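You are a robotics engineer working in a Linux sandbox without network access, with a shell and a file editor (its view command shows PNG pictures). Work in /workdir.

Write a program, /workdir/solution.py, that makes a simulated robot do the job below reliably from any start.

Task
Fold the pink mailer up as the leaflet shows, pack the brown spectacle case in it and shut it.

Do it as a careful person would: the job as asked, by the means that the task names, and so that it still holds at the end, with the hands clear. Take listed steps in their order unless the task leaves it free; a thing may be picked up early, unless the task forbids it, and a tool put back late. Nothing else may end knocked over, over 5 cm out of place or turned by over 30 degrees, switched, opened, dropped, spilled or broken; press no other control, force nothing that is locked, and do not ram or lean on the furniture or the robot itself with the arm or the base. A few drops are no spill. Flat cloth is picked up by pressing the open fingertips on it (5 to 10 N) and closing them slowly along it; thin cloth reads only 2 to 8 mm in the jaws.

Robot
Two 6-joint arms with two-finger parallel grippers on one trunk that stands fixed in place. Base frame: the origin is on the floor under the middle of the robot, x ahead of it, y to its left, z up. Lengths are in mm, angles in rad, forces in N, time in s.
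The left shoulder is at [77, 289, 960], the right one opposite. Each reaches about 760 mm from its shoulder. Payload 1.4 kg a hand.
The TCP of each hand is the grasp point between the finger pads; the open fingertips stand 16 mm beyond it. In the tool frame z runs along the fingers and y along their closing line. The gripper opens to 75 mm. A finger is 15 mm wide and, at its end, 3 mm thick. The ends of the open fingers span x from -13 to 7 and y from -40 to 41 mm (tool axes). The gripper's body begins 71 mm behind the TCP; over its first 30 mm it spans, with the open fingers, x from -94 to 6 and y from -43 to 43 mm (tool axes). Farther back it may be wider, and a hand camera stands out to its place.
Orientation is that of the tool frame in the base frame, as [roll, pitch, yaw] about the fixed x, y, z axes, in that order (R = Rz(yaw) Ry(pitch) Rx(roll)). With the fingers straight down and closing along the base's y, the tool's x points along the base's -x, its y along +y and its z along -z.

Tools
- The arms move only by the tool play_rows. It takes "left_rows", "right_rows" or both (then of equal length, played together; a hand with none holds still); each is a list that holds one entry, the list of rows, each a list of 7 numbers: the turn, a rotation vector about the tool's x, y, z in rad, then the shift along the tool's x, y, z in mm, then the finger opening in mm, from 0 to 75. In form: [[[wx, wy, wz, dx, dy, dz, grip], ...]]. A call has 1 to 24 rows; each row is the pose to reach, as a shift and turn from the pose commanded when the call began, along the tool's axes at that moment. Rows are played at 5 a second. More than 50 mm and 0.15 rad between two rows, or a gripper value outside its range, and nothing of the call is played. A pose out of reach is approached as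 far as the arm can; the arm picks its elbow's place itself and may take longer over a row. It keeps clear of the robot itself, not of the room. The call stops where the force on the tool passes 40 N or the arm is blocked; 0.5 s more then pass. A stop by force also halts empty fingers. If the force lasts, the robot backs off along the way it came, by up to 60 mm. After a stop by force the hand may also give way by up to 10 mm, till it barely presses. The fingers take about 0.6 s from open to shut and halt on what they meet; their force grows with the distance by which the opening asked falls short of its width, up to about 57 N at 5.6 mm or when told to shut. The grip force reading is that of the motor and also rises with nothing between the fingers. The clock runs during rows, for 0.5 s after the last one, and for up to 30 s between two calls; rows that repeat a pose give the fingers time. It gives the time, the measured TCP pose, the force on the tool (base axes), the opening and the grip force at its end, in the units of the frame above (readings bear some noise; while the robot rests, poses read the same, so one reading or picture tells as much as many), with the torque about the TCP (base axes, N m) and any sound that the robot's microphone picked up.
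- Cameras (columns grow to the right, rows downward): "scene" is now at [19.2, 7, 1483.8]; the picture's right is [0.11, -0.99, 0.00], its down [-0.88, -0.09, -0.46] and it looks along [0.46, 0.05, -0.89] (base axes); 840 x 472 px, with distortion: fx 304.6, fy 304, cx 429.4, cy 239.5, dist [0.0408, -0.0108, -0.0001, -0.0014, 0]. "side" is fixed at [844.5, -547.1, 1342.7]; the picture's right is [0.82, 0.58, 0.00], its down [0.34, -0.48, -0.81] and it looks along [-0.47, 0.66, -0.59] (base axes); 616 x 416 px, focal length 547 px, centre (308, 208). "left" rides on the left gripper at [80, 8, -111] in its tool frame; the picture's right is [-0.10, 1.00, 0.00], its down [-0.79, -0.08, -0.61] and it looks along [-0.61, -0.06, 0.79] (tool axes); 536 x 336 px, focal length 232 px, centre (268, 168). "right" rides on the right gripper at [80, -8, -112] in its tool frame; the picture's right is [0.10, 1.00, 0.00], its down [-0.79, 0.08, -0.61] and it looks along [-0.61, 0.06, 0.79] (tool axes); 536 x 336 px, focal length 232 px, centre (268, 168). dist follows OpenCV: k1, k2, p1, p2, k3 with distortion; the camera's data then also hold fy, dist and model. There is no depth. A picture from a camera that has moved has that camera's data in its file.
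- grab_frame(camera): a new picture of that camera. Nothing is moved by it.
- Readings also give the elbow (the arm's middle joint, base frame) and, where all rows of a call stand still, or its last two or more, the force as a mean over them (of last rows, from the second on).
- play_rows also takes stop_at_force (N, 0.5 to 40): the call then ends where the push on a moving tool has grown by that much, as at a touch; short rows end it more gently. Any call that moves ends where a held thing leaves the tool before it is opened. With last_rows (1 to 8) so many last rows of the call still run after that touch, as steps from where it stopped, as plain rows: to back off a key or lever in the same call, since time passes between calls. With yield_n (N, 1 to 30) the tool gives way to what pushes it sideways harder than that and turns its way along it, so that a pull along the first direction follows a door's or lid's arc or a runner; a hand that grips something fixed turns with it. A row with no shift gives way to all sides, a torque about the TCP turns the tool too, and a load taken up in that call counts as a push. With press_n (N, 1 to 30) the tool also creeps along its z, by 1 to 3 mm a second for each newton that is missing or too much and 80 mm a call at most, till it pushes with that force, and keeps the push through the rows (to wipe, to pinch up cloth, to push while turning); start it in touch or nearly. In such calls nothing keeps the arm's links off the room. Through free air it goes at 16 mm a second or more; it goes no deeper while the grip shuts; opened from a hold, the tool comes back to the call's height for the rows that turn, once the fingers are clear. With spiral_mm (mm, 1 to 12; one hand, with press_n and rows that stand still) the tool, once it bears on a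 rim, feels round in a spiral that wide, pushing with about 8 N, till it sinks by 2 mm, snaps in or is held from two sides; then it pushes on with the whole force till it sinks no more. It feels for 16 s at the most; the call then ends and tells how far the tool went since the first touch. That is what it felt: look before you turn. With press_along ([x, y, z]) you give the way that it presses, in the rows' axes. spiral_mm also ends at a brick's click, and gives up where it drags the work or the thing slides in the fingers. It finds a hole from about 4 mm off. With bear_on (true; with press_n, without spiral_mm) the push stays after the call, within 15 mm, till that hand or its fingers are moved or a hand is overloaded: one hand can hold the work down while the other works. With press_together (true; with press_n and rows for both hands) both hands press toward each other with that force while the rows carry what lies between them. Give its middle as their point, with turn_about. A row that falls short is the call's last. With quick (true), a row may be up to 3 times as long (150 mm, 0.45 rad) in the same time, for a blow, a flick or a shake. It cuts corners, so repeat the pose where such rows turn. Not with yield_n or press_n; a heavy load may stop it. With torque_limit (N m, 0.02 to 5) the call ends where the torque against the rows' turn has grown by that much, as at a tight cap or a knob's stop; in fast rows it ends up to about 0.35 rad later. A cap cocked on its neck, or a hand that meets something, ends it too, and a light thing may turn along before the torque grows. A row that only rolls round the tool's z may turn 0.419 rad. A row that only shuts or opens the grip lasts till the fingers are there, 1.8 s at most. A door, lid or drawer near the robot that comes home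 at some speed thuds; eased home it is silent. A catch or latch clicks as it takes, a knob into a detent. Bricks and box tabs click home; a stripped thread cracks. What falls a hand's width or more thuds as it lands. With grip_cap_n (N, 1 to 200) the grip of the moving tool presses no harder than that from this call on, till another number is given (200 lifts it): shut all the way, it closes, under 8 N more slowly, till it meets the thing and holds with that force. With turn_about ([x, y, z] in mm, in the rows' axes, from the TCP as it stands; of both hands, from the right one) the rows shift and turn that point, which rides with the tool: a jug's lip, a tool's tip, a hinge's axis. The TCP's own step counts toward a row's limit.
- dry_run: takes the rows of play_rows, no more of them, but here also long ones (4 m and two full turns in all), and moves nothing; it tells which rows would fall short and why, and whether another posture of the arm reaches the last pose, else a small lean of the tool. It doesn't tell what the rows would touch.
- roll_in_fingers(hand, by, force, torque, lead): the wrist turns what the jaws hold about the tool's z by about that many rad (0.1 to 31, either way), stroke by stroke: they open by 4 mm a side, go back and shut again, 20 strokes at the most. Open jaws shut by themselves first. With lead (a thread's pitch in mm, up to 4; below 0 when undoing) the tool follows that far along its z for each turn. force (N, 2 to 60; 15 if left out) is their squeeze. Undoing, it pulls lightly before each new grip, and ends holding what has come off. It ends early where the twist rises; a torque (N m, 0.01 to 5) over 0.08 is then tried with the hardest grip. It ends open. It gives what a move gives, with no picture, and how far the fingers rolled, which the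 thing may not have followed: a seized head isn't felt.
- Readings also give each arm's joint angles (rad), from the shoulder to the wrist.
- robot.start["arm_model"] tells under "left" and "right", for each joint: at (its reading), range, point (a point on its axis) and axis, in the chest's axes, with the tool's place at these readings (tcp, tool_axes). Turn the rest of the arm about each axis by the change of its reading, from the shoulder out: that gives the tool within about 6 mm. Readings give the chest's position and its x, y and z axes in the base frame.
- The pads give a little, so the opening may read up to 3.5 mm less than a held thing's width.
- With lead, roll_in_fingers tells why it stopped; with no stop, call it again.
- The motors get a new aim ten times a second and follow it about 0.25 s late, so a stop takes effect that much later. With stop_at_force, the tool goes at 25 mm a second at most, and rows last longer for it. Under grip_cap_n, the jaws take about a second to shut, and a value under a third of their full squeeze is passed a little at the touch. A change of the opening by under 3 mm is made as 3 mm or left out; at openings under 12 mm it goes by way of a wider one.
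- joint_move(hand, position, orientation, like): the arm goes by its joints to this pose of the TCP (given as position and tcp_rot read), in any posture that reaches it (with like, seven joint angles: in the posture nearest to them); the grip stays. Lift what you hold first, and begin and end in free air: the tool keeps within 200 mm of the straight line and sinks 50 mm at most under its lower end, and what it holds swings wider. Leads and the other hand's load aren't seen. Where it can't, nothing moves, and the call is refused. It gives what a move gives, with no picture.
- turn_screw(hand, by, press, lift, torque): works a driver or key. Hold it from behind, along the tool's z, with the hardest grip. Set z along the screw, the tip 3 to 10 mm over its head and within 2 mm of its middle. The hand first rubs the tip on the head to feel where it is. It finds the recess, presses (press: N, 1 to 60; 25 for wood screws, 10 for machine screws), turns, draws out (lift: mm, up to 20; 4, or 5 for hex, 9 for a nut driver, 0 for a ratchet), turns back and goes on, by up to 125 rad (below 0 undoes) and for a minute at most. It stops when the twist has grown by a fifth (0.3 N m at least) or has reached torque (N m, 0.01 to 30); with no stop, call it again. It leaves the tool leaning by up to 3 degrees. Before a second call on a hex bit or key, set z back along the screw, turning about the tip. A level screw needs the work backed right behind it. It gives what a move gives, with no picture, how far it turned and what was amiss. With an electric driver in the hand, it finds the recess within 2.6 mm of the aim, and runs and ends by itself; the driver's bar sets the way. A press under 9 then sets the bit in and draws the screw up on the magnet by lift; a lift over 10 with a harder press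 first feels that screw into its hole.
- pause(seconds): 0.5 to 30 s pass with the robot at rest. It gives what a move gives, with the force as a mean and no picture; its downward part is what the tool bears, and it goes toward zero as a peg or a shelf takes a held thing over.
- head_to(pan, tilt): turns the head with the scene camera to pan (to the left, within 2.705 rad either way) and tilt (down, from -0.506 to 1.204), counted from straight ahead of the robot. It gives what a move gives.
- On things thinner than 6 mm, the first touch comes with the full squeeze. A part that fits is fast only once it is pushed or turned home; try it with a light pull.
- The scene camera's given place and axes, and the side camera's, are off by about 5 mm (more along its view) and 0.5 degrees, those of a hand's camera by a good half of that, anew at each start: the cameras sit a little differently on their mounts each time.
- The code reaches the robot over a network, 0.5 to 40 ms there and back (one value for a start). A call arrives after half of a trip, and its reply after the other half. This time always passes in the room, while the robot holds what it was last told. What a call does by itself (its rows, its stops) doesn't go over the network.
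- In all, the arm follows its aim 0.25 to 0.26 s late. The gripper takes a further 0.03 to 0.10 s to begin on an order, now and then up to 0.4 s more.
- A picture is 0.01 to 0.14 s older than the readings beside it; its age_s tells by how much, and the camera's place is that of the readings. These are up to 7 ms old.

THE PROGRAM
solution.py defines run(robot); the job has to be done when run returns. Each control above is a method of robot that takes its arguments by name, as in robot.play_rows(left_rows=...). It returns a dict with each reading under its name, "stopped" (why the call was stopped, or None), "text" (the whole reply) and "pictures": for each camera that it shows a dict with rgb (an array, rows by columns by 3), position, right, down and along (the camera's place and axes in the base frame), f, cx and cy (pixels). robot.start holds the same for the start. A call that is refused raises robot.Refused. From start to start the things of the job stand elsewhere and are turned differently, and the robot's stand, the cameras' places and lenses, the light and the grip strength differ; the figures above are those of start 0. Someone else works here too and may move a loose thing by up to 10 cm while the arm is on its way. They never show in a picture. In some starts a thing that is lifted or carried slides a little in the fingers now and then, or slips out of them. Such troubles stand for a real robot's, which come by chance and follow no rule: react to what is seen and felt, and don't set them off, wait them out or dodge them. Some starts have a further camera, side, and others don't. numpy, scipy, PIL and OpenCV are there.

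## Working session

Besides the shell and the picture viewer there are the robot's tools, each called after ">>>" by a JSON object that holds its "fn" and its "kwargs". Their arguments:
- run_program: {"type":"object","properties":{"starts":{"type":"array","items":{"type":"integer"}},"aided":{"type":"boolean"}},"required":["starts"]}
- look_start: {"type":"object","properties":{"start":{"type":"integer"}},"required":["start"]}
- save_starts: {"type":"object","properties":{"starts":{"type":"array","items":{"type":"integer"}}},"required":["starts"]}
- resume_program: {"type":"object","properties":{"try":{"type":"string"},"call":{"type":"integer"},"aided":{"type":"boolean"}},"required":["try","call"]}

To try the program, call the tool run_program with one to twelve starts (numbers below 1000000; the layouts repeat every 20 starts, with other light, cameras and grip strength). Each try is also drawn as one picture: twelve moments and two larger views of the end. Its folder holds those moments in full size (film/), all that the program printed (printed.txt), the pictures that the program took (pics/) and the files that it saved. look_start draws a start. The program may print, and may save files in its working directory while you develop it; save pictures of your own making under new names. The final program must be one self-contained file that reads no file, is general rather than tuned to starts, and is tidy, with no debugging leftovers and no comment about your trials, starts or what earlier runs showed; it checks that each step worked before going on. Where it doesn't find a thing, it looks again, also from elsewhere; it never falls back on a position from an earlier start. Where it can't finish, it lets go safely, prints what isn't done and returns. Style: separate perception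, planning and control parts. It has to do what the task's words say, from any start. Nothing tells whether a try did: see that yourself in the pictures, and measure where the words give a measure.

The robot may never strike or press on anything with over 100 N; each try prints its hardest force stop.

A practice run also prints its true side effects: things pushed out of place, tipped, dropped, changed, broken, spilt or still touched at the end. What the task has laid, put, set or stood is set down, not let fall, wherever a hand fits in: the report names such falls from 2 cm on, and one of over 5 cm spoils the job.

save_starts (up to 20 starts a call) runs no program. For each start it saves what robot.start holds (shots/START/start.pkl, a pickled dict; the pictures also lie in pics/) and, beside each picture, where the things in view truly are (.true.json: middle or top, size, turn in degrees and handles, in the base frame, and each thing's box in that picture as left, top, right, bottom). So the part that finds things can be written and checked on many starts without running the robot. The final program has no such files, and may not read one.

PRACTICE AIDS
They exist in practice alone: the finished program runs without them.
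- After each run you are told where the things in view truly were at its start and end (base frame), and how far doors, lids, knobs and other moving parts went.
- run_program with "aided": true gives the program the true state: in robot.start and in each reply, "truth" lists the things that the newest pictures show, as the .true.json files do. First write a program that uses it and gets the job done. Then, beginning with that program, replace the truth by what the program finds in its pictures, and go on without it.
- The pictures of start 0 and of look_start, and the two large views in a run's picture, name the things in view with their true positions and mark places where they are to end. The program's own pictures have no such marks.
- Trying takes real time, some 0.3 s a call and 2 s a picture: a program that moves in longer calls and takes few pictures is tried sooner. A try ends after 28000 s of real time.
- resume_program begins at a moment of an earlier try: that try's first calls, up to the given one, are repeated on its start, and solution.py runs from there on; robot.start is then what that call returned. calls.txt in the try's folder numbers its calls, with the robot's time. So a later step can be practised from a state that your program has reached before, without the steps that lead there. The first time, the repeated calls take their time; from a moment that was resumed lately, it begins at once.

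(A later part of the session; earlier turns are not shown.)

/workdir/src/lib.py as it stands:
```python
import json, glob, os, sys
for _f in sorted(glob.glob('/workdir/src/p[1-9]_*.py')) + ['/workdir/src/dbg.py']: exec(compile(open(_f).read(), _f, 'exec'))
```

```bash
cd /workdir; cat src/p4_vision.py; cat src/chk.py src/dry.py; cat /tmp/g1.py; ls start0/pics runs/072_start0 runs/072_start0/film
```

```text
# ------------------------------------------------------------------ perception


def image_of(picture, points):
    """The pixels at which points in the camera's frame show."""
    depth = np.maximum(points[..., 2], 1)
    x, y = points[..., 0] / depth, points[..., 1] / depth
    if "dist" in picture:
        k1, k2, p1, p2 = picture["dist"][:4]
        r2 = np.minimum(x * x + y * y, 4)
        gain = 1 + k1 * r2 + k2 * r2 * r2
        x, y = (x * gain + 2 * p1 * x * y + p2 * (r2 + 2 * x * x),
                y * gain + p1 * (r2 + 2 * y * y) + 2 * p2 * x * y)
    return np.stack([picture["cx"] + picture["f"] * x,
                     picture["cy"] + picture.get("fy", picture["f"]) * y], -1) - 0.5


class View:
    """One picture with its camera."""

    def __init__(self, picture, camera, table_colour=None):
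        self.picture, self.camera, self.slack = picture, camera, np.full(6, 1e-3)
        self.rgb = cv2.GaussianBlur(picture["rgb"].astype(np.float32), (0, 0), 0.7) + 4
        self.chroma = np.log(self.rgb[..., [0, 2]] / self.rgb[..., [1]])
        self.free = np.ones(self.rgb.shape[:2], np.uint8)
        self.table_colour = self.find_table_colour() if table_colour is None else table_colour
        red, blue = np.moveaxis(self.chroma - self.table_colour, -1, 0)
        self.red, self.blue = red, blue
        self.pink = np.clip(np.minimum(red / 0.2, blue / 0.13), 0, 1).astype(np.float32)
        dark = (self.rgb[..., 1] < 0.4 * np.percentile(self.rgb[..., 1], 90)) & (red < 0.15)
        dark = cv2.morphologyEx(dark.astype(np.uint8), cv2.MORPH_OPEN, np.ones((5, 5)))
        self.free[cv2.dilate(dark, np.ones((3, 3))) > 0] = 0

    def project(self, points):
        return image_of(self.picture, apply(inverse(self.camera), points))

    def hide(self, points):
        """Leaves out the part of the picture that the hull of the points covers."""
        local = apply(inverse(self.camera), points)
        local = local[local[:, 2] > 10]
        if len(local) > 2:
            hull = cv2.convexHull(np.round(image_of(self.picture, local)).astype(np.int32))
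            cv2.fillConvexPoly(self.free, hull, 0)
            cv2.polylines(self.free, [hull], True, 0, 7)

    @staticmethod
    def sample(image, pixels, outside=0.0):
        return map_coordinates(image, [pixels[..., 1], pixels[..., 0]], order=1, cval=outside)

    def from_above(self, image, height=0.0):
        """The image as a map of the table, one cell for each point of GRID."""
        return self.sample(image.astype(np.float32), self.project(GRID + Z * height))

    def find_table_colour(self):
        green = self.from_above(self.rgb[..., 1])
        lit = green > 0.6 * np.percentile(green[green > 0], 90)
        colours = np.stack([self.from_above(self.chroma[..., k])[lit] for k in (0, 1)], -1)
        colours = colours[np.abs(colours - [0.06, -0.14]).max(1) < 0.16]
        return np.median(colours, 0)


CELL = 4.0
GRID = np.stack(np.meshgrid(np.arange(-100, 1000, CELL), np.arange(-560, 700, CELL), [TABLE_Z],
                            indexing="ij"), -1)[:, :, 0]


def cell_of(points):
    return (points[..., :2] - GRID[0, 0, :2]) / CELL


def find_blank(view, yaws=range(-180, 180, 3)):
    """Matches the flat blank's shape on the table: its frame and the share of it that is seen."""
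    pink = view.from_above(view.pink * view.free, BOARD)
    bare = view.from_above((np.hypot(view.red, view.blue) < 0.1) & (view.rgb[..., 1] > 70)
                           & (view.free > 0), BOARD)
    span = np.arange(-BLANK_REACH - 20, BLANK_REACH + 21, CELL)
    around = np.stack(np.meshgrid(span, span, [0], indexing="ij"), -1)[:, :, 0]
    best = (-np.inf, None)
    for yaw in yaws:
        inside = (panel_at(around @ turn(Z, yaw)) >= 0).astype(np.float32)
        ring = cv2.dilate(inside, np.ones((11, 11))) - inside
        score = (cv2.filter2D(pink, -1, inside - ring, borderType=cv2.BORDER_CONSTANT)
                 - cv2.filter2D(bare, -1, inside, borderType=cv2.BORDER_CONSTANT)) / inside.sum()
        if score.max() > best[0]:
            x, y, _ = GRID[np.unravel_index(score.argmax(), score.shape)]
            best = (score.max(), on_table(x, y, yaw))
    return best[1], best[0]


class Outline:
    """The mailer's edges that a view should show, for a guess at its frame and angles."""

    def __init__(self, view, frame, angles):
        poses = panel_poses(angles)
        eye = apply(inverse(frame), view.camera[:3, 3])
        facing = np.sign([apply(inverse(p), eye)[2] for p in poses])
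        flat = EDGE_POINT + Z * BOARD / 2 * facing[EDGE_PANEL, None]

        def place(points):
            return place_points(poses, EDGE_PANEL, points)

        def show(points):
            return view.project(apply(frame, place(points)))

        pixels = show(flat)
        along = show(flat + 0.5 * np.cross(Z, EDGE_NORMAL)) - pixels
        normals = along[:, ::-1] * [1, -1] / (np.linalg.norm(along, axis=1)[:, None] + 1e-9)
        spread = ((show(flat + 0.5 * EDGE_NORMAL) - pixels) * normals).sum(1) * 2
        normals *= np.sign(spread)[:, None]
        mm_a_pixel = 1 / np.maximum(np.abs(spread), 0.02)[:, None]
        ahead = apply(inverse(view.camera) @ frame, place(flat))[:, 2] > 20
        seen = (ahead & (np.abs(spread) > 0.1) & (view.sample(view.free, pixels) > 0)
                & (first_hit(poses, eye, place(flat - EDGE_NORMAL)) == EDGE_PANEL))
        behind = np.maximum(*[first_hit(poses, eye, place(flat + EDGE_NORMAL * (1 + k * mm_a_pixel)))
                              for k in (1, 3)])
        self.panel, self.flat, self.behind = EDGE_PANEL[seen], flat[seen], behind[seen]
        self.pixels, self.normals = pixels[seen], normals[seen]


def place_points(poses, panels, points):
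    return np.einsum("nij,nj->ni", poses[panels, :3, :3], points) + poses[panels, :3, 3]


def find_pink_rims(view, pixels, normals, reach):
    """Along each normal, the step from pink to something else: whether found, and how far off."""
    steps = np.arange(-reach - 3, reach + 3.1, 0.5)
    line = pixels[:, None] + normals[:, None] * steps[:, None]
    pink, free = view.sample(view.pink, line), view.sample(view.free, line)
    tint = view.sample(view.rgb[..., 0] - view.rgb[..., 1] * np.exp(view.table_colour[0]), line)
    inner, outer = (pink[:, :-12] + pink[:, 2:-10]) / 2, (pink[:, 12:] + pink[:, 10:-2]) / 2
    usable = (inner > 0.65) & (outer < 0.45) & (free[:, :-12] > 0) & (free[:, 12:] > 0)
    fall = np.maximum(tint[:, 5:-7] - tint[:, 7:-5], 0) * usable
    offsets = steps[6:-6]
    best = (fall * np.exp(-0.5 * (offsets / reach) ** 2)).argmax(1)
    fall = np.maximum(tint[:, 5:-7] - tint[:, 7:-5], 0) * (np.abs(offsets - offsets[best, None]) <= 2)
    found = usable[np.arange(len(best)), best] & (fall.max(1) > 2.5)
    return found, (fall ** 2 * offsets).sum(1) / ((fall ** 2).sum(1) + 1e-9)


class Fit:
    """Lays the mailer's outline on one or more views.

    spread is how far its frame may be off (turns, then shifts, in its own axes);
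    loose names the angles to fit as well, each with how far it may be off.
    """

    def __init__(self, views, frame, angles, spread, loose=None, reaches=(16, 8, 4, 2.5)):
        self.views, self.start, self.guess, self.loose = views, frame, angles, loose or {}
        spread = np.concatenate([spread, list(self.loose.values())] + [v.slack for v in views])
        self.x = np.zeros(len(spread))
        self.place()
        for reach in reaches:
            matches = [self.match(k, reach) for k in range(len(views))]
            for _ in range(4):
                parts = [self.misses(k, *match[:4]) for k, match in enumerate(matches)]
                miss, slopes = (np.concatenate(part) for part in zip(*parts))
                weighted = slopes.T / (max(reach / 4, 1.0) ** 2 + (2 * miss) ** 2)
                self.information = weighted @ slopes
                self.x -= np.linalg.solve(self.information + np.diag(spread ** -2.0),
                                          weighted @ miss + self.x / spread ** 2)
                self.place()
        self.share = (np.abs(miss) < 1.2).sum() / max(sum(match[4] for match in matches), 50)
        self.doubt = np.sqrt(np.diag(np.linalg.inv(self.information + np.diag(spread ** -2.0))))

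    def place(self):
        frame, folds, cameras = np.split(self.x, [6, 6 + len(self.loose)])
        self.frame = self.start @ nudge(frame)
        self.angles = {**self.guess, **{name: self.guess.get(name, 0) + change
                                        for name, change in zip(self.loose, folds)}}
        self.poses = panel_poses(self.angles)
        self.cameras = [view.camera @ nudge(change)
                        for view, change in zip(self.views, cameras.reshape(-1, 6))]

    def match(self, k, reach):
        """The outline's points that are found in a view, where, and how many were sought."""
        view = self.views[k]
        outline = Outline(view, view.camera @ inverse(self.cameras[k]) @ self.frame, self.angles)
        rim = np.flatnonzero(outline.behind < 0)
        found, offsets = find_pink_rims(view, outline.pixels[rim], outline.normals[rim], reach)
        use = rim[found]
        goals = outline.pixels[use] + outline.normals[use] * offsets[found, None]
        return outline.panel[use], outline.flat[use], goals, outline.normals[use], len(rim)

    def misses(self, k, panels, flat, goals, normals):
        """By how many pixels the matched points are off, and how that changes with the fit."""
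        def off(points):
            return ((image_of(self.views[k].picture, points) - goals) * normals).sum(1)

        def twist(points, gradient):
            return np.c_[np.radians(np.cross(points, gradient)), gradient]

        points, seen_from = place_points(self.poses, panels, flat), inverse(self.cameras[k]) @ self.frame
        local = apply(seen_from, points)
        gradient = np.stack([off(local + 0.1 * e) - off(local) for e in (X, Y, Z)], -1) / 0.1
        slopes = np.zeros((len(points), len(self.x)))
        slopes[:, :6] = twist(points, gradient @ seen_from[:3, :3])
        creases, axes = crease_lines(self.poses)
        for column, j in enumerate(map(NAMES.index, self.loose), 6):
            slopes[:, column] = CARRIES[j, panels] * np.radians(
                np.cross(points - creases[j], slopes[:, 3:6]) @ axes[j])
        first = 6 + len(self.loose) + 6 * k
        slopes[:, first:first + 6] = -twist(local, gradient)
        return off(local), slopes


def find_table(view, frame):
    """A map of how far inside the table's top each point of GRID lies."""
    green = view.from_above(view.rgb[..., 1])
    bare = view.from_above(np.hypot(view.red, view.blue) < 0.09) > 0.5
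    covered = view.from_above((view.pink > 0.3) | (view.red > 0.25)) > 0.5
    top = (bare & (green > 0.55 * np.percentile(green[bare], 80))) | covered
    top = cv2.morphologyEx(top.astype(np.uint8), cv2.MORPH_CLOSE, np.ones((4, 4)))
    labels = cv2.connectedComponents(cv2.morphologyEx(top, cv2.MORPH_OPEN, np.ones((9, 9))))[1]
    top = binary_fill_holes(labels == labels[tuple(cell_of(frame[:3, 3]).astype(int))])
    return distance_transform_edt(top) * CELL


def least_margin(table, points):
    return map_coordinates(table, cell_of(points).T, order=1).min()


def case_hull():
    """Points on the spectacle case, whose edges are rounded."""
    ball = [(cos(a) * cos(b), sin(a) * cos(b), sin(b))
            for a in range(0, 360, 30) for b in range(-90, 91, 30)]
    return np.array([Z * CASE[2] / 2 + np.sign(np.round(p, 3) + 1e-4) * (CASE / 2 - 11)
                     + np.multiply(p, 11) for p in ball])


CASE_HULL = case_hull()


def find_case(view, near=None):
    """The spectacle case's frame on the table, fitted to a brown patch; None if none fits."""
    brown = ((view.red > 0.26) & (view.blue < -0.06) & (view.free > 0)).astype(np.uint8)
    brown = cv2.morphologyEx(brown, cv2.MORPH_CLOSE, np.ones((5, 5)))
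    count, labels = cv2.connectedComponents(brown)
    cells = view.sample(labels, np.round(view.project(GRID + Z * CASE[2] / 2)))
    ways = np.array([(cos(a), sin(a)) for a in range(0, 360, 10)])
    best = (np.inf, None)
    for label in range(1, count):
        spots = GRID[cells == label][:, :2]
        if not 0.6 < len(spots) * CELL ** 2 / (CASE[0] * CASE[1]) < 3:
            continue
        if near is not None and np.linalg.norm(spots.mean(0) - near[:2]) > 200:
            continue
        extent = (np.argwhere(labels == label)[:, ::-1] @ ways.T).max(0)

        def misses(x):
            return (view.project(apply(on_table(*x), CASE_HULL)) @ ways.T).max(0) - extent

        along = np.linalg.svd(spots - spots.mean(0), full_matrices=False)[2][0]
        x = least_squares(misses, [*spots.mean(0), bearing(along)], loss="soft_l1").x
        scale = np.linalg.norm(on_table(*x)[:3, 3] - view.camera[:3, 3]) / view.picture["f"]
        miss = np.abs(misses(x)).mean() * scale
        if miss < min(best[0], 7):
            best = (miss, on_table(*x))
    return best[1]


def find_apexes(arm, pictures):
    """The pixels at which the open fingers' dark tips end in the hand's own pictures."""
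    grey = np.median([picture["rgb"].mean(-1) for picture in pictures], 0)
    steps = np.stack(np.meshgrid(*[np.arange(-14, 14.1, 0.25)] * 2), -1)
    apexes = []
    for guess in image_of(pictures[0], apply(inverse(arm.mount), APEXES)):
        patch = View.sample(grey, guess + steps)
        dark = steps[patch < np.percentile(patch, [3, 70]).mean()]
        top = dark[dark[:, 1] < dark[:, 1].min() + 1.5]
        apexes.append(guess + [top[:, 0].mean(), top[:, 1].min()])
    return np.array(apexes)


class Sighting:
    """The flat blank as a hand's camera saw it."""

    def __init__(self, joints, view, fit):
        self.joints, self.picture = joints, view.picture
        self.blank = inverse(view.camera) @ fit.frame
        doubt = (4 * np.linalg.inv(fit.information[:6, :6] + 1e-6 * np.eye(6))
                 + np.diag([0.15] * 3 + [0.7] * 3) ** 2)
        self.weight = np.linalg.cholesky(np.linalg.inv(doubt)).T


def calibrate(arms, sightings, frame):
    """Finds both arms' errors from their sightings of the blank, and returns its frame."""
    apexes = {side: find_apexes(arm, [s.picture for s in sightings[side]])
              for side, arm in arms.items()}

    def misses(x):
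        now, result = frame @ nudge(np.r_[0, 0, x[:3], 0]), [x[:3] / [3, 10, 10]]
        for (side, arm), errors in zip(arms.items(), x[3:].reshape(2, -1)):
            arm.errors = errors
            tips = image_of(sightings[side][0].picture, apply(inverse(arm.true_mount()), APEXES))
            result += [errors / arm.ERROR_SPREAD, (tips - apexes[side]).ravel() / 0.5]
            result += [s.weight @ difference(s.blank, inverse(arm.true_camera(s.joints)) @ now)
                       for s in sightings[side]]
        return np.concatenate(result)

    guess = np.zeros(3 + 2 * len(Arm.ERROR_SPREAD))
    best = least_squares(misses, guess, loss="soft_l1", f_scale=2, max_nfev=15).x
    return frame @ nudge(np.r_[0, 0, best[:3], 0]), np.sqrt(np.mean(misses(best) ** 2))


exec(open('/workdir/src/lib.py').read())
from scipy.spatial import ConvexHull
ST0=pickle.load(open('/workdir/shots/0/start.pkl','rb'))
def box_(x,y,z): return np.array([(a,b,c) for a in x for b in y for c in z],float)
def dense(V,step=14):
    H=ConvexHull(V);P=[V]
    for a,b in {tuple(sorted((s[i],s[(i+1)%3]))) for s in H.simplices for i in range(3)}:
        n=int(np.linalg.norm(V[a]-V[b])/step)
        if n:P.append(V[a]+(V[b]-V[a])*((np.arange(n)+1)/(n+1))[:,None])
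    return np.vstack(P),np.unique(H.equations.round(4),axis=0)
_c={}
def parts(side,op):
    k=(side,round(op/4))
    if k not in _c:
        y=8*SIDES[side]
        _c[k]=[dense(V) for V in(finger_corners(1,op),finger_corners(-1,op),PALM.astype(float),box_((-82,-5),(-32,32),(-90,-190)),box_((55,100),(y-22,y+22),(-84,-135)),box_((-5,55),(-20,20),(-95,-130)))]
    return _c[k]
_lk,_X=pickle.load(open('/workdir/dev/spheres.pkl','rb'));_m=(_X[:,3]>13);_lk,_X=_lk[_m],_X[_m]
def spheres(ch):
    T,P,A=ch;z=T[:3,2]
    def fr(o,x,y): x=unit(x);y=unit(y-x*(y@x));return pose(np.c_[x,y,np.cross(x,y)],o)
    Fs=np.array([T,fr(P[5],A[4],np.cross(z,A[4])),fr(P[3],A[4],A[3]),fr(P[3],P[3]-P[2],A[3])])
    C=np.einsum('kij,kj->ki',Fs[_lk,:3,:3],_X[:,:3])+Fs[_lk,:3,3]
    return np.vstack([C,P[3],P[4],P[5],(P[4]+P[5])/2]),np.r_[_X[:,3],38,34,34,34]
def sdist(side,op,T,pts,skip=None):
    L=apply(inverse(T),pts)
    return np.min([(L@E[:,:3].T+E[:,3]).max(1) for k,(_,E) in enumerate(parts(side,op)) if k!=skip],0)
_g=np.stack(np.meshgrid(np.arange(-210,211,7.),np.arange(-110,265,7.),[0.],indexing='ij'),-1).reshape(-1,3);_l=panel_at(_g)
PP=np.vstack([_g[_l>=0],EDGE_POINT]);PL=np.r_[_l[_l>=0],EDGE_PANEL]
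def check(F,ways,angles,q0=None,ignore=()):
    """ways {side: Way in box frame} -> dict of clearances"""
    out={};geo={};q={}
    pts=place_points(panel_poses(angles),PL,PP)
    for s,w in ways.items():
        arm=ARMS[s];q[s],miss=arm.solve(F@w.tool,(q0 or Q0)[s]);ch=arm.chain(q[s]);op=w.opening or 0
        out[s[0]+'lim']=np.degrees(min((q[s]-arm.limits[0]).min(),(arm.limits[1]-q[s]).min(),2.95-q[s][2],q[s][2]-.35)) if miss<1 else -miss
        P=apply(F@w.tool,np.vstack([p for p,_ in parts(s,op)]));C,R=spheres(ch);geo[s]=(P,C,R,op,F@w.tool)
        beam=lambda p:np.linalg.norm(np.maximum(np.c_[p[:,0]-185,p[:,2]-845],0),axis=1)+np.minimum(np.maximum(p[:,0]-185,p[:,2]-845),0)
        out[s[0]+'beam']=min(beam(P).min(),(beam(C)-R).min())
        leaf=lambda p:np.maximum((545+max(F[1,3]+20,0)*1.05+.5*(p[:,2]-740)-p@INWARD)*.9,p[:,2]-1060)
        out[s[0]+'leaf']=min(leaf(P).min(),(leaf(C)-R).min())
        loc=apply(inverse(F@w.tool),P);out[s[0]+'tab']=min(P[loc[:,2]<-10,2].min(),(C[:,2]-R).min())-740
        d=np.minimum(sdist(s,op,w.tool,pts,(0 if w.point[1]>0 else 1) if getattr(w,'skip',0) else None),(np.linalg.norm(apply(F,pts)[:,None]-C,axis=2)-R).min(1))-1.4
        for i,n in enumerate(NAMES):
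            if n not in ignore and n!='base' and abs(pts[PL==i,2]).max()>4 and d[PL==i].min()<8: out[s[0]+':'+n]=d[PL==i].min()
    if len(geo)==2:
        a,b=geo['left'],geo['right']
        out['arms']=min(sdist('left',a[3],a[4],b[0]).min(),sdist('right',b[3],b[4],a[0]).min(),(sdist('left',a[3],a[4],b[1])-b[2]).min(),(sdist('right',b[3],b[4],a[1])-a[2]).min(),(np.linalg.norm(a[1][:,None]-b[1],axis=2)-a[2][:,None]-b[2]).min())
    return out,q
ARMS={s:Arm(ST0,s) for s in SIDES};Q0={s:ARMS[s].home for s in SIDES}
def report(name,frames,steps,ignore=()):
    """steps: list of (ways, angles)"""
    print('==',name)
    for F in frames:
        worst={};q=None
        for k,(ways,angles) in enumerate(steps):
            o,qq=check(F,ways,angles,q,ignore);q={**Q0,**(q or {}),**qq}
            for key,v in o.items():
                if key not in worst or v<worst[key][0]: worst[key]=(v,k)
        print(f'  ({F[0,3]:.0f},{F[1,3]:.0f},{heading(F):.0f})',' '.join(f'{key}={v:.0f}@{k}' for key,(v,k) in worst.items() if v<25))
from scipy.optimize import minimize
FR=[on_table(410,-25,-70),on_table(425,85,-70)]
def margin(frames,steps,ignore,cap=22):
    v=[]
    for F in frames:
        q=None
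        for ways,angles in steps:
            o,qq=check(F,ways,angles,q,ignore);q={**Q0,**(q or {}),**qq}
            v+=[x*(2.5 if ':' in k else 2 if 'tab' in k else 1) for k,x in o.items() if not any(k.endswith(i) for i in ignore)]
    v=np.minimum(np.array(v),cap+20);return -6*np.log(np.exp(-np.maximum(v,-60)/6).sum())
def optimise(name,build,x0,scale,ignore=(),frames=None,n=120,pen=lambda x:0):
    frames=frames or FR;x=np.array(x0,float);sc=np.array(scale,float);rng=np.random.default_rng(0)
    f=lambda x:margin(frames,build(x),ignore)-pen(x);best=f(x);s=1.
    for k in range(n):
        y=x+sc*s*rng.normal(size=len(x))*(rng.random(len(x))<.5);v=f(y)
        if v>best:x,best,s=y,v,min(s*1.3,1.5)
        else:s=max(s*.95,.25)
    report(f'{name} {x.round(0).astype(int).tolist()} {best:.0f}',frames,build(x),ignore);return x
exec(open('/workdir/src/chk.py').read())
import inspect
def checkq(F,q,ops,angles):
    out={};geo={};pts=place_points(panel_poses(angles),PL,PP)
    for s in q:
        arm=ARMS[s];ch=arm.chain(q[s]);op=ops[s];T=ch[0]
        out[s[0]+'lim']=np.degrees(min((q[s]-arm.limits[0]).min(),(arm.limits[1]-q[s]).min(),2.95-q[s][2],q[s][2]-.35))
        P=apply(T,np.vstack([p for p,_ in parts(s,op)]));C,R=spheres(ch);geo[s]=(P,C,R,op,T)
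        beam=lambda p:np.linalg.norm(np.maximum(np.c_[p[:,0]-185,p[:,2]-845],0),axis=1)+np.minimum(np.maximum(p[:,0]-185,p[:,2]-845),0)
        out[s[0]+'beam']=min(beam(P).min(),(beam(C)-R).min())
        leaf=lambda p:np.maximum((545+max(F[1,3]+20,0)*1.05+.5*(p[:,2]-740)-p@INWARD)*.9,p[:,2]-1060)
        out[s[0]+'leaf']=min(leaf(P).min(),(leaf(C)-R).min())
        loc=apply(inverse(T),P);out[s[0]+'tab']=min(P[loc[:,2]<-10,2].min(),(C[:,2]-R).min())-740
        d=np.minimum(sdist(s,op,inverse(F)@T,pts),(np.linalg.norm(apply(F,pts)[:,None]-C,axis=2)-R).min(1))-1.4
        for i,n in enumerate(NAMES):
            if abs(pts[PL==i,2]).max()>4: out[s[0]+':'+SHORT[n]]=d[PL==i].min()
    a,b=geo['left'],geo['right']
    out['arms']=min(sdist('left',a[3],a[4],b[0]).min(),sdist('right',b[3],b[4],a[0]).min(),(sdist('left',a[3],a[4],b[1])-b[2]).min(),(sdist('right',b[3],b[4],a[1])-a[2]).min(),(np.linalg.norm(a[1][:,None]-b[1],axis=2)-a[2][:,None]-b[2]).min())
    return out
class DryHands(Hands):
    def joints(s,side): return s.goal[side] if hasattr(s,'goal') else s.arms[side].home
    def width(s,side): return s.opening[side] or getattr(s,'fakew',50)
    def on_step(s,*a): pass
    def play(s,paths,**o):
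        fr=[f for f in inspect.stack(0) if 'p8_' in f.filename or 'p9_' in f.filename];key=(fr[0].function,fr[0].lineno) if fr else ('?',0)
        if key!=s.key: s.flush();s.key=key
        n=max(map(len,paths.values()))
        for k in range(n):
            for side,p in paths.items(): s.goal[side],s.load[side],s.opening[side]=p[max((k+1)*len(p)//n-1,0)]
            s.n+=1
            if k%2 and k<n-1: continue
            A={**s.b.angles,**(fr[0].frame.f_locals.get('rests',{}) if fr else {})}
            for kk,v in checkq(s.b.frame,s.goal,s.opening,A).items():
                if kk[0] in [x[0] for x in paths] or kk=='arms':
                    if kk not in s.worst or v<s.worst[kk][0]: s.worst[kk]=(v,s.n)
    def flush(s):
        t=' '.join(f'{k}={v:.0f}@{n}' for k,(v,n) in s.worst.items() if v<(8 if ':' in k else 12 if 'tab' in k or 'lim' in k else 20))
        if t: print(f'  {s.key[0]}:{s.key[1]} n{s.n}',t)
        s.worst={};s.n=0
class Dry(Bench):
    def __init__(b,F,angles):
        b.hands=h=DryHands(type('R',(),dict(start=ST0)));h.b=b;h.key=None;h.worst={};h.n=0;b.arms=h.arms;b.frame=F;b.angles=dict(angles);b.watching=set(SIDES);b.entries={}
        t=apply(F,[0,20,20])
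        for s in SIDES: h.goal[s]=lookout_joints(b.arms[s],t,heading(F)+LOOKOUTS[s])
    def look(b,*a,**k):
        b.angles.update(getattr(b,'after',{}));b.withdraw(*SIDES);b.hands.flush()
def rep(*a,**k): pass
def dry(f,angles,*a,after={},frames=None,**k):
    for F in frames or [on_table(410,-20,-74),on_table(428,90,-68)]:
        print(f'== {f.__name__} {a} ({F[0,3]:.0f},{F[1,3]:.0f},{heading(F):.0f})');b=Dry(F,{**dict.fromkeys(NAMES[1:],0),**angles});b.after=after
        try: f(b,*a,**k)
        except Trouble as e: print('TROUBLE',e,b.hands.key)
        b.hands.flush()
def zs(b): pass
exec(open('/workdir/src/dry.py').read())
A=dict(front=89,back=89)
for s in SIDES: A.update({f'{s} {k}':90 for k in ('front ear','back ear','outer','top','inner')})
def state(*a):pass
TRUTH['calls']=0
FS=[on_table(390,0,-87),on_table(420,90,-81)]
dry(fold_tuck,{**A,'left wing':95,'right wing':95},after={'tuck':37},frames=FS)
A.update({'left wing':95,'right wing':95})
report('h',FS,[({'right':Way(wing_hold_ways(A)[-1].tool,3)},{**A,'tuck':t}) for t in range(0,181,15)],('right wing',))
runs/072_start0:
calls.txt
film
film.png
look20.pkl
look21.pkl
look22.pkl
out.txt
pics
printed.txt
s20.pkl
s21.pkl
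s22.pkl
solution.py

runs/072_start0/film:
00_901s.png
01_901s.png
02_903s.png
03_903s.png
04_903s.png
05_926s.png
06_926s.png
07_950s.png
08_950s.png
09_950s.png
10_959s.png
11_959s.png

start0/pics:
000_left.json
000_left.png
000_right.json
000_right.png
000_scene.json
000_scene.png
000_side.json
000_side.png
```

View /workdir/start0/pics/000_side.png

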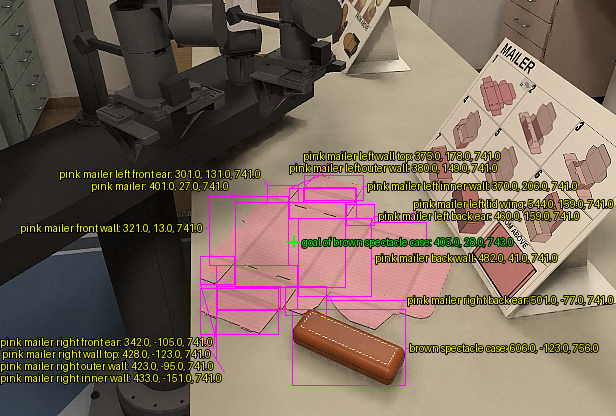

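```bash
cd /workdir; ./last | cut -c1-220 | tail -60
```

```text
/workdir/runs/072_start0
LOOK20 call 598 t903 at 390,1,-87 moved [ 0. -2. -1.] vs [1. 1. 0.] 0.60 LI=91 LT=88 LFE=90 LO=89 RI=98 RFE=90 LBE=90 RT=81 RO=90 front=90 RBE=90 back=89
bend20  l t912 tip [-104.   49.  106.] err [ 2. -3. -4.] rot 1 f [1. 2. 1.] w2/30N box [-2. -1. -4.] LW=20 back=90 RW=18
bend36  l t913 tip [-102.   45.  106.] err [ 1. -2. -4.] rot 1 f [0. 3. 0.] w2/30N box [-2. -1. -5.] LW=37 back=90 lid=-2 RW=34
bend53  l t915 tip [-99.  41. 106.] err [ 0. -2. -4.] rot 1 f [0. 1. 2.] w2/30N box [-2. -1. -5.] LW=54 back=90 lid=-2 RW=50
bend70  l t916 tip [-94.  41. 107.] err [ 0.  0. -3.] rot 1 f [-2. -1.  1.] w2/30N box [-2. -1. -4.] LW=71 back=90 RW=67
bend86  l t917 tip [-89.  39. 107.] err [-0. -0. -4.] rot 1 f [-2. -1.  4.] w2/30N box [-2. -1. -1.] LW=87 back=90 RW=84
free    l t922 tip [-135.   16.  148.] err [ 2.  3. -0.] rot 0 f [ 2.  1. -1.] w40/0N box [-1. -0. -2.] LW=42 back=90 RW=41
LOOK21 call 619 t926 at 388,-0,-88 moved [-1.  1. -2.] vs [-0.  1.  0.] 0.63 LI=91 LT=88 LFE=90 LO=89 RI=98 RFE=90 LBE=90 RT=81 RO=90 LW=42 front=90 RBE=90 back=90 RW=41
  l [-112.   40.  113.] err [-1.  1. -2.] F0+0 box [ 0. -1. -0.] lid=1 RW=42
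  r [113.  38. 112.] err [ 2. -1. -3.] F0+0 box [ 0. -1. -0.] 
  l [-103.   30.  114.] err [ 2. -3. -1.] F1-0 box [  0.   1. -11.] LW=50 back=90 lid=2 RW=45
  r [106.  30. 114.] err [ 1. -3. -2.] F1-0 box [  0.   1. -11.] 
  l [-93.  28. 115.] err [ 4. -1. -0.] F3-1 box [ -1.   1. -23.] LW=43 back=91 lid=4 RW=41
  r [ 94.  25. 115.] err [-3. -4. -1.] F3-1 box [ -1.   1. -23.] 
  l [-91.  29. 114.] err [-2.  1. -1.] F4-1 box [ -1.  -1. -25.] lid=2
  r [ 92.  26. 113.] err [ 4. -2. -3.] F4-0 box [ -1.  -1. -25.] 
  l [-78.  40. 118.] err [ 1. 11.  3.] F4-2 box [  0.  -5. -26.] 
  r [ 79.  35. 116.] err [-1.  6.  1.] F4-1 box [  0.  -5. -26.] 
  l [-63.  48. 122.] err [ 9. 16.  7.] F5-5 box [ -4.   6. -26.] 
  r [ 59.  48. 125.] err [-13.  15.  10.] F5-5 box [ -4.   6. -26.] 
  l [-61.  48. 120.] err [ 4. 10.  5.] F6-6 box [ -4.   6. -26.] 
  r [ 61.  46. 121.] err [-5.  8.  6.] F6-6 box [ -4.   6. -26.] 
  l [-57.  50. 118.] err [4. 7. 2.] F6-6 box [ -4.   6. -26.] 
  r [ 58.  49. 118.] err [-3.  6.  3.] F6-6 box [ -4.   6. -26.] 
  l [-55.  54. 115.] err [ 3.  5. -0.] F7-7 box [ -4.   6. -26.] 
  r [ 57.  52. 117.] err [-2.  4.  2.] F7-7 box [ -4.   6. -26.] 
flat    l t944 tip [-56.  52. 113.] err [ 2.  3. -2.] rot 0 f [-0. -1. -0.] w0/0N box [ -4.   6. -26.] LW=42 back=91 RW=41
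flat    r t944 tip [ 57.  50. 116.] err [-1.  1.  1.] rot 0 f [-0. -1.  1.] w0/42N box [ -4.   6. -26.] LW=42 back=91 RW=41
free    r t947 tip [148.  53. 159.] err [ 1. -0.  0.] rot 1 f [-0. -1. -1.] w45/0N box [ -3.   6. -28.] LW=42 back=91 RW=41
LOOK22 call 641 t950 at 359,-7,-91 moved [ -3.   5. -30.] vs [-0. -0. -1.] 0.67 LI=91 LT=88 LFE=90 LO=89 RI=98 RFE=90 LBE=90 RT=81 RO=90 LW=42 front=90 RBE=90 back=91 RW=41
  !! t959 ["right hand out of reach, approached as far as the arm can: row 23 (row 23: the arm would meet the robot's body; short by 6.0 mm and 0.07 rad)"]
TROUBLE a hand fell short of its place
```

```bash
cd /workdir; ls dev pics; ls runs | tr '\n' ' '; ls runs/072_start0/pics | tail -30
```

```text
dev:
base.py
cal.py
cal0.py
calib.py
carve.py
e1.py
e10.py
e11.py
e12.py
e13.py
e2.py
e3.py
e4.py
e5.py
e6.py
e7.py
e8.py
e9.py
flatfit.py
fr.py
gfit.py
gparse.py
guardS.pkl
guardS2.pkl
kin.py
model.py
mont.py
rect.py
spheres.pkl
stiff.py
top.py
x0.py

pics:
002_start4 003_start0 004_start0 005_start0 006_start0 007_start0 008_start0 008_start23 008_start9 009_start0 010_start0 011_start0 012_start0 013_start0 014_start0 015_start0 016_start0 017_start0 017_start1 017_start2 018_start1 018_start12 018_start7 019_start0 019_start15 020_start0 020_start15 021_start0 021_start4 021_start6 022_start6 023_start0 023_start6 024_start0 025_start0 026_start0 027_start0 028_start0 029_start0 030_start0 031_start0 032_start0 033_start0 034_start0 035_start0 036_start0 037_start0 038_start0 039_start0 040_start0 041_start0 042_start0 043_start0 044_start0 045_start0 046_start0 047_start0 048_start0 049_start0 049_start1 049_start2 049_start4 049_start6 049_start7 050_start1 051_start1 052_start1 053_start1 054_start1 055_start1 056_start0 057_start0 058_start0 059_start0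 060_start0 061_start0 062_start0 063_start0 064_start0 065_start0 066_start0 067_start0 068_start0 069_start0 070_start0 071_start0 072_start0 676_side.json
676_side.png
678_side.json
678_side.png
680_side.json
680_side.png
683_side.json
683_side.png
685_left.json
685_left.png
686_right.json
686_right.png
687_scene.json
687_scene.png
688_side.json
688_side.png
702_side.json
702_side.png
703_side.json
703_side.png
705_side.json
705_side.png
707_left.json
707_left.png
708_right.json
708_right.png
709_scene.json
709_scene.png
710_side.json
710_side.png
```

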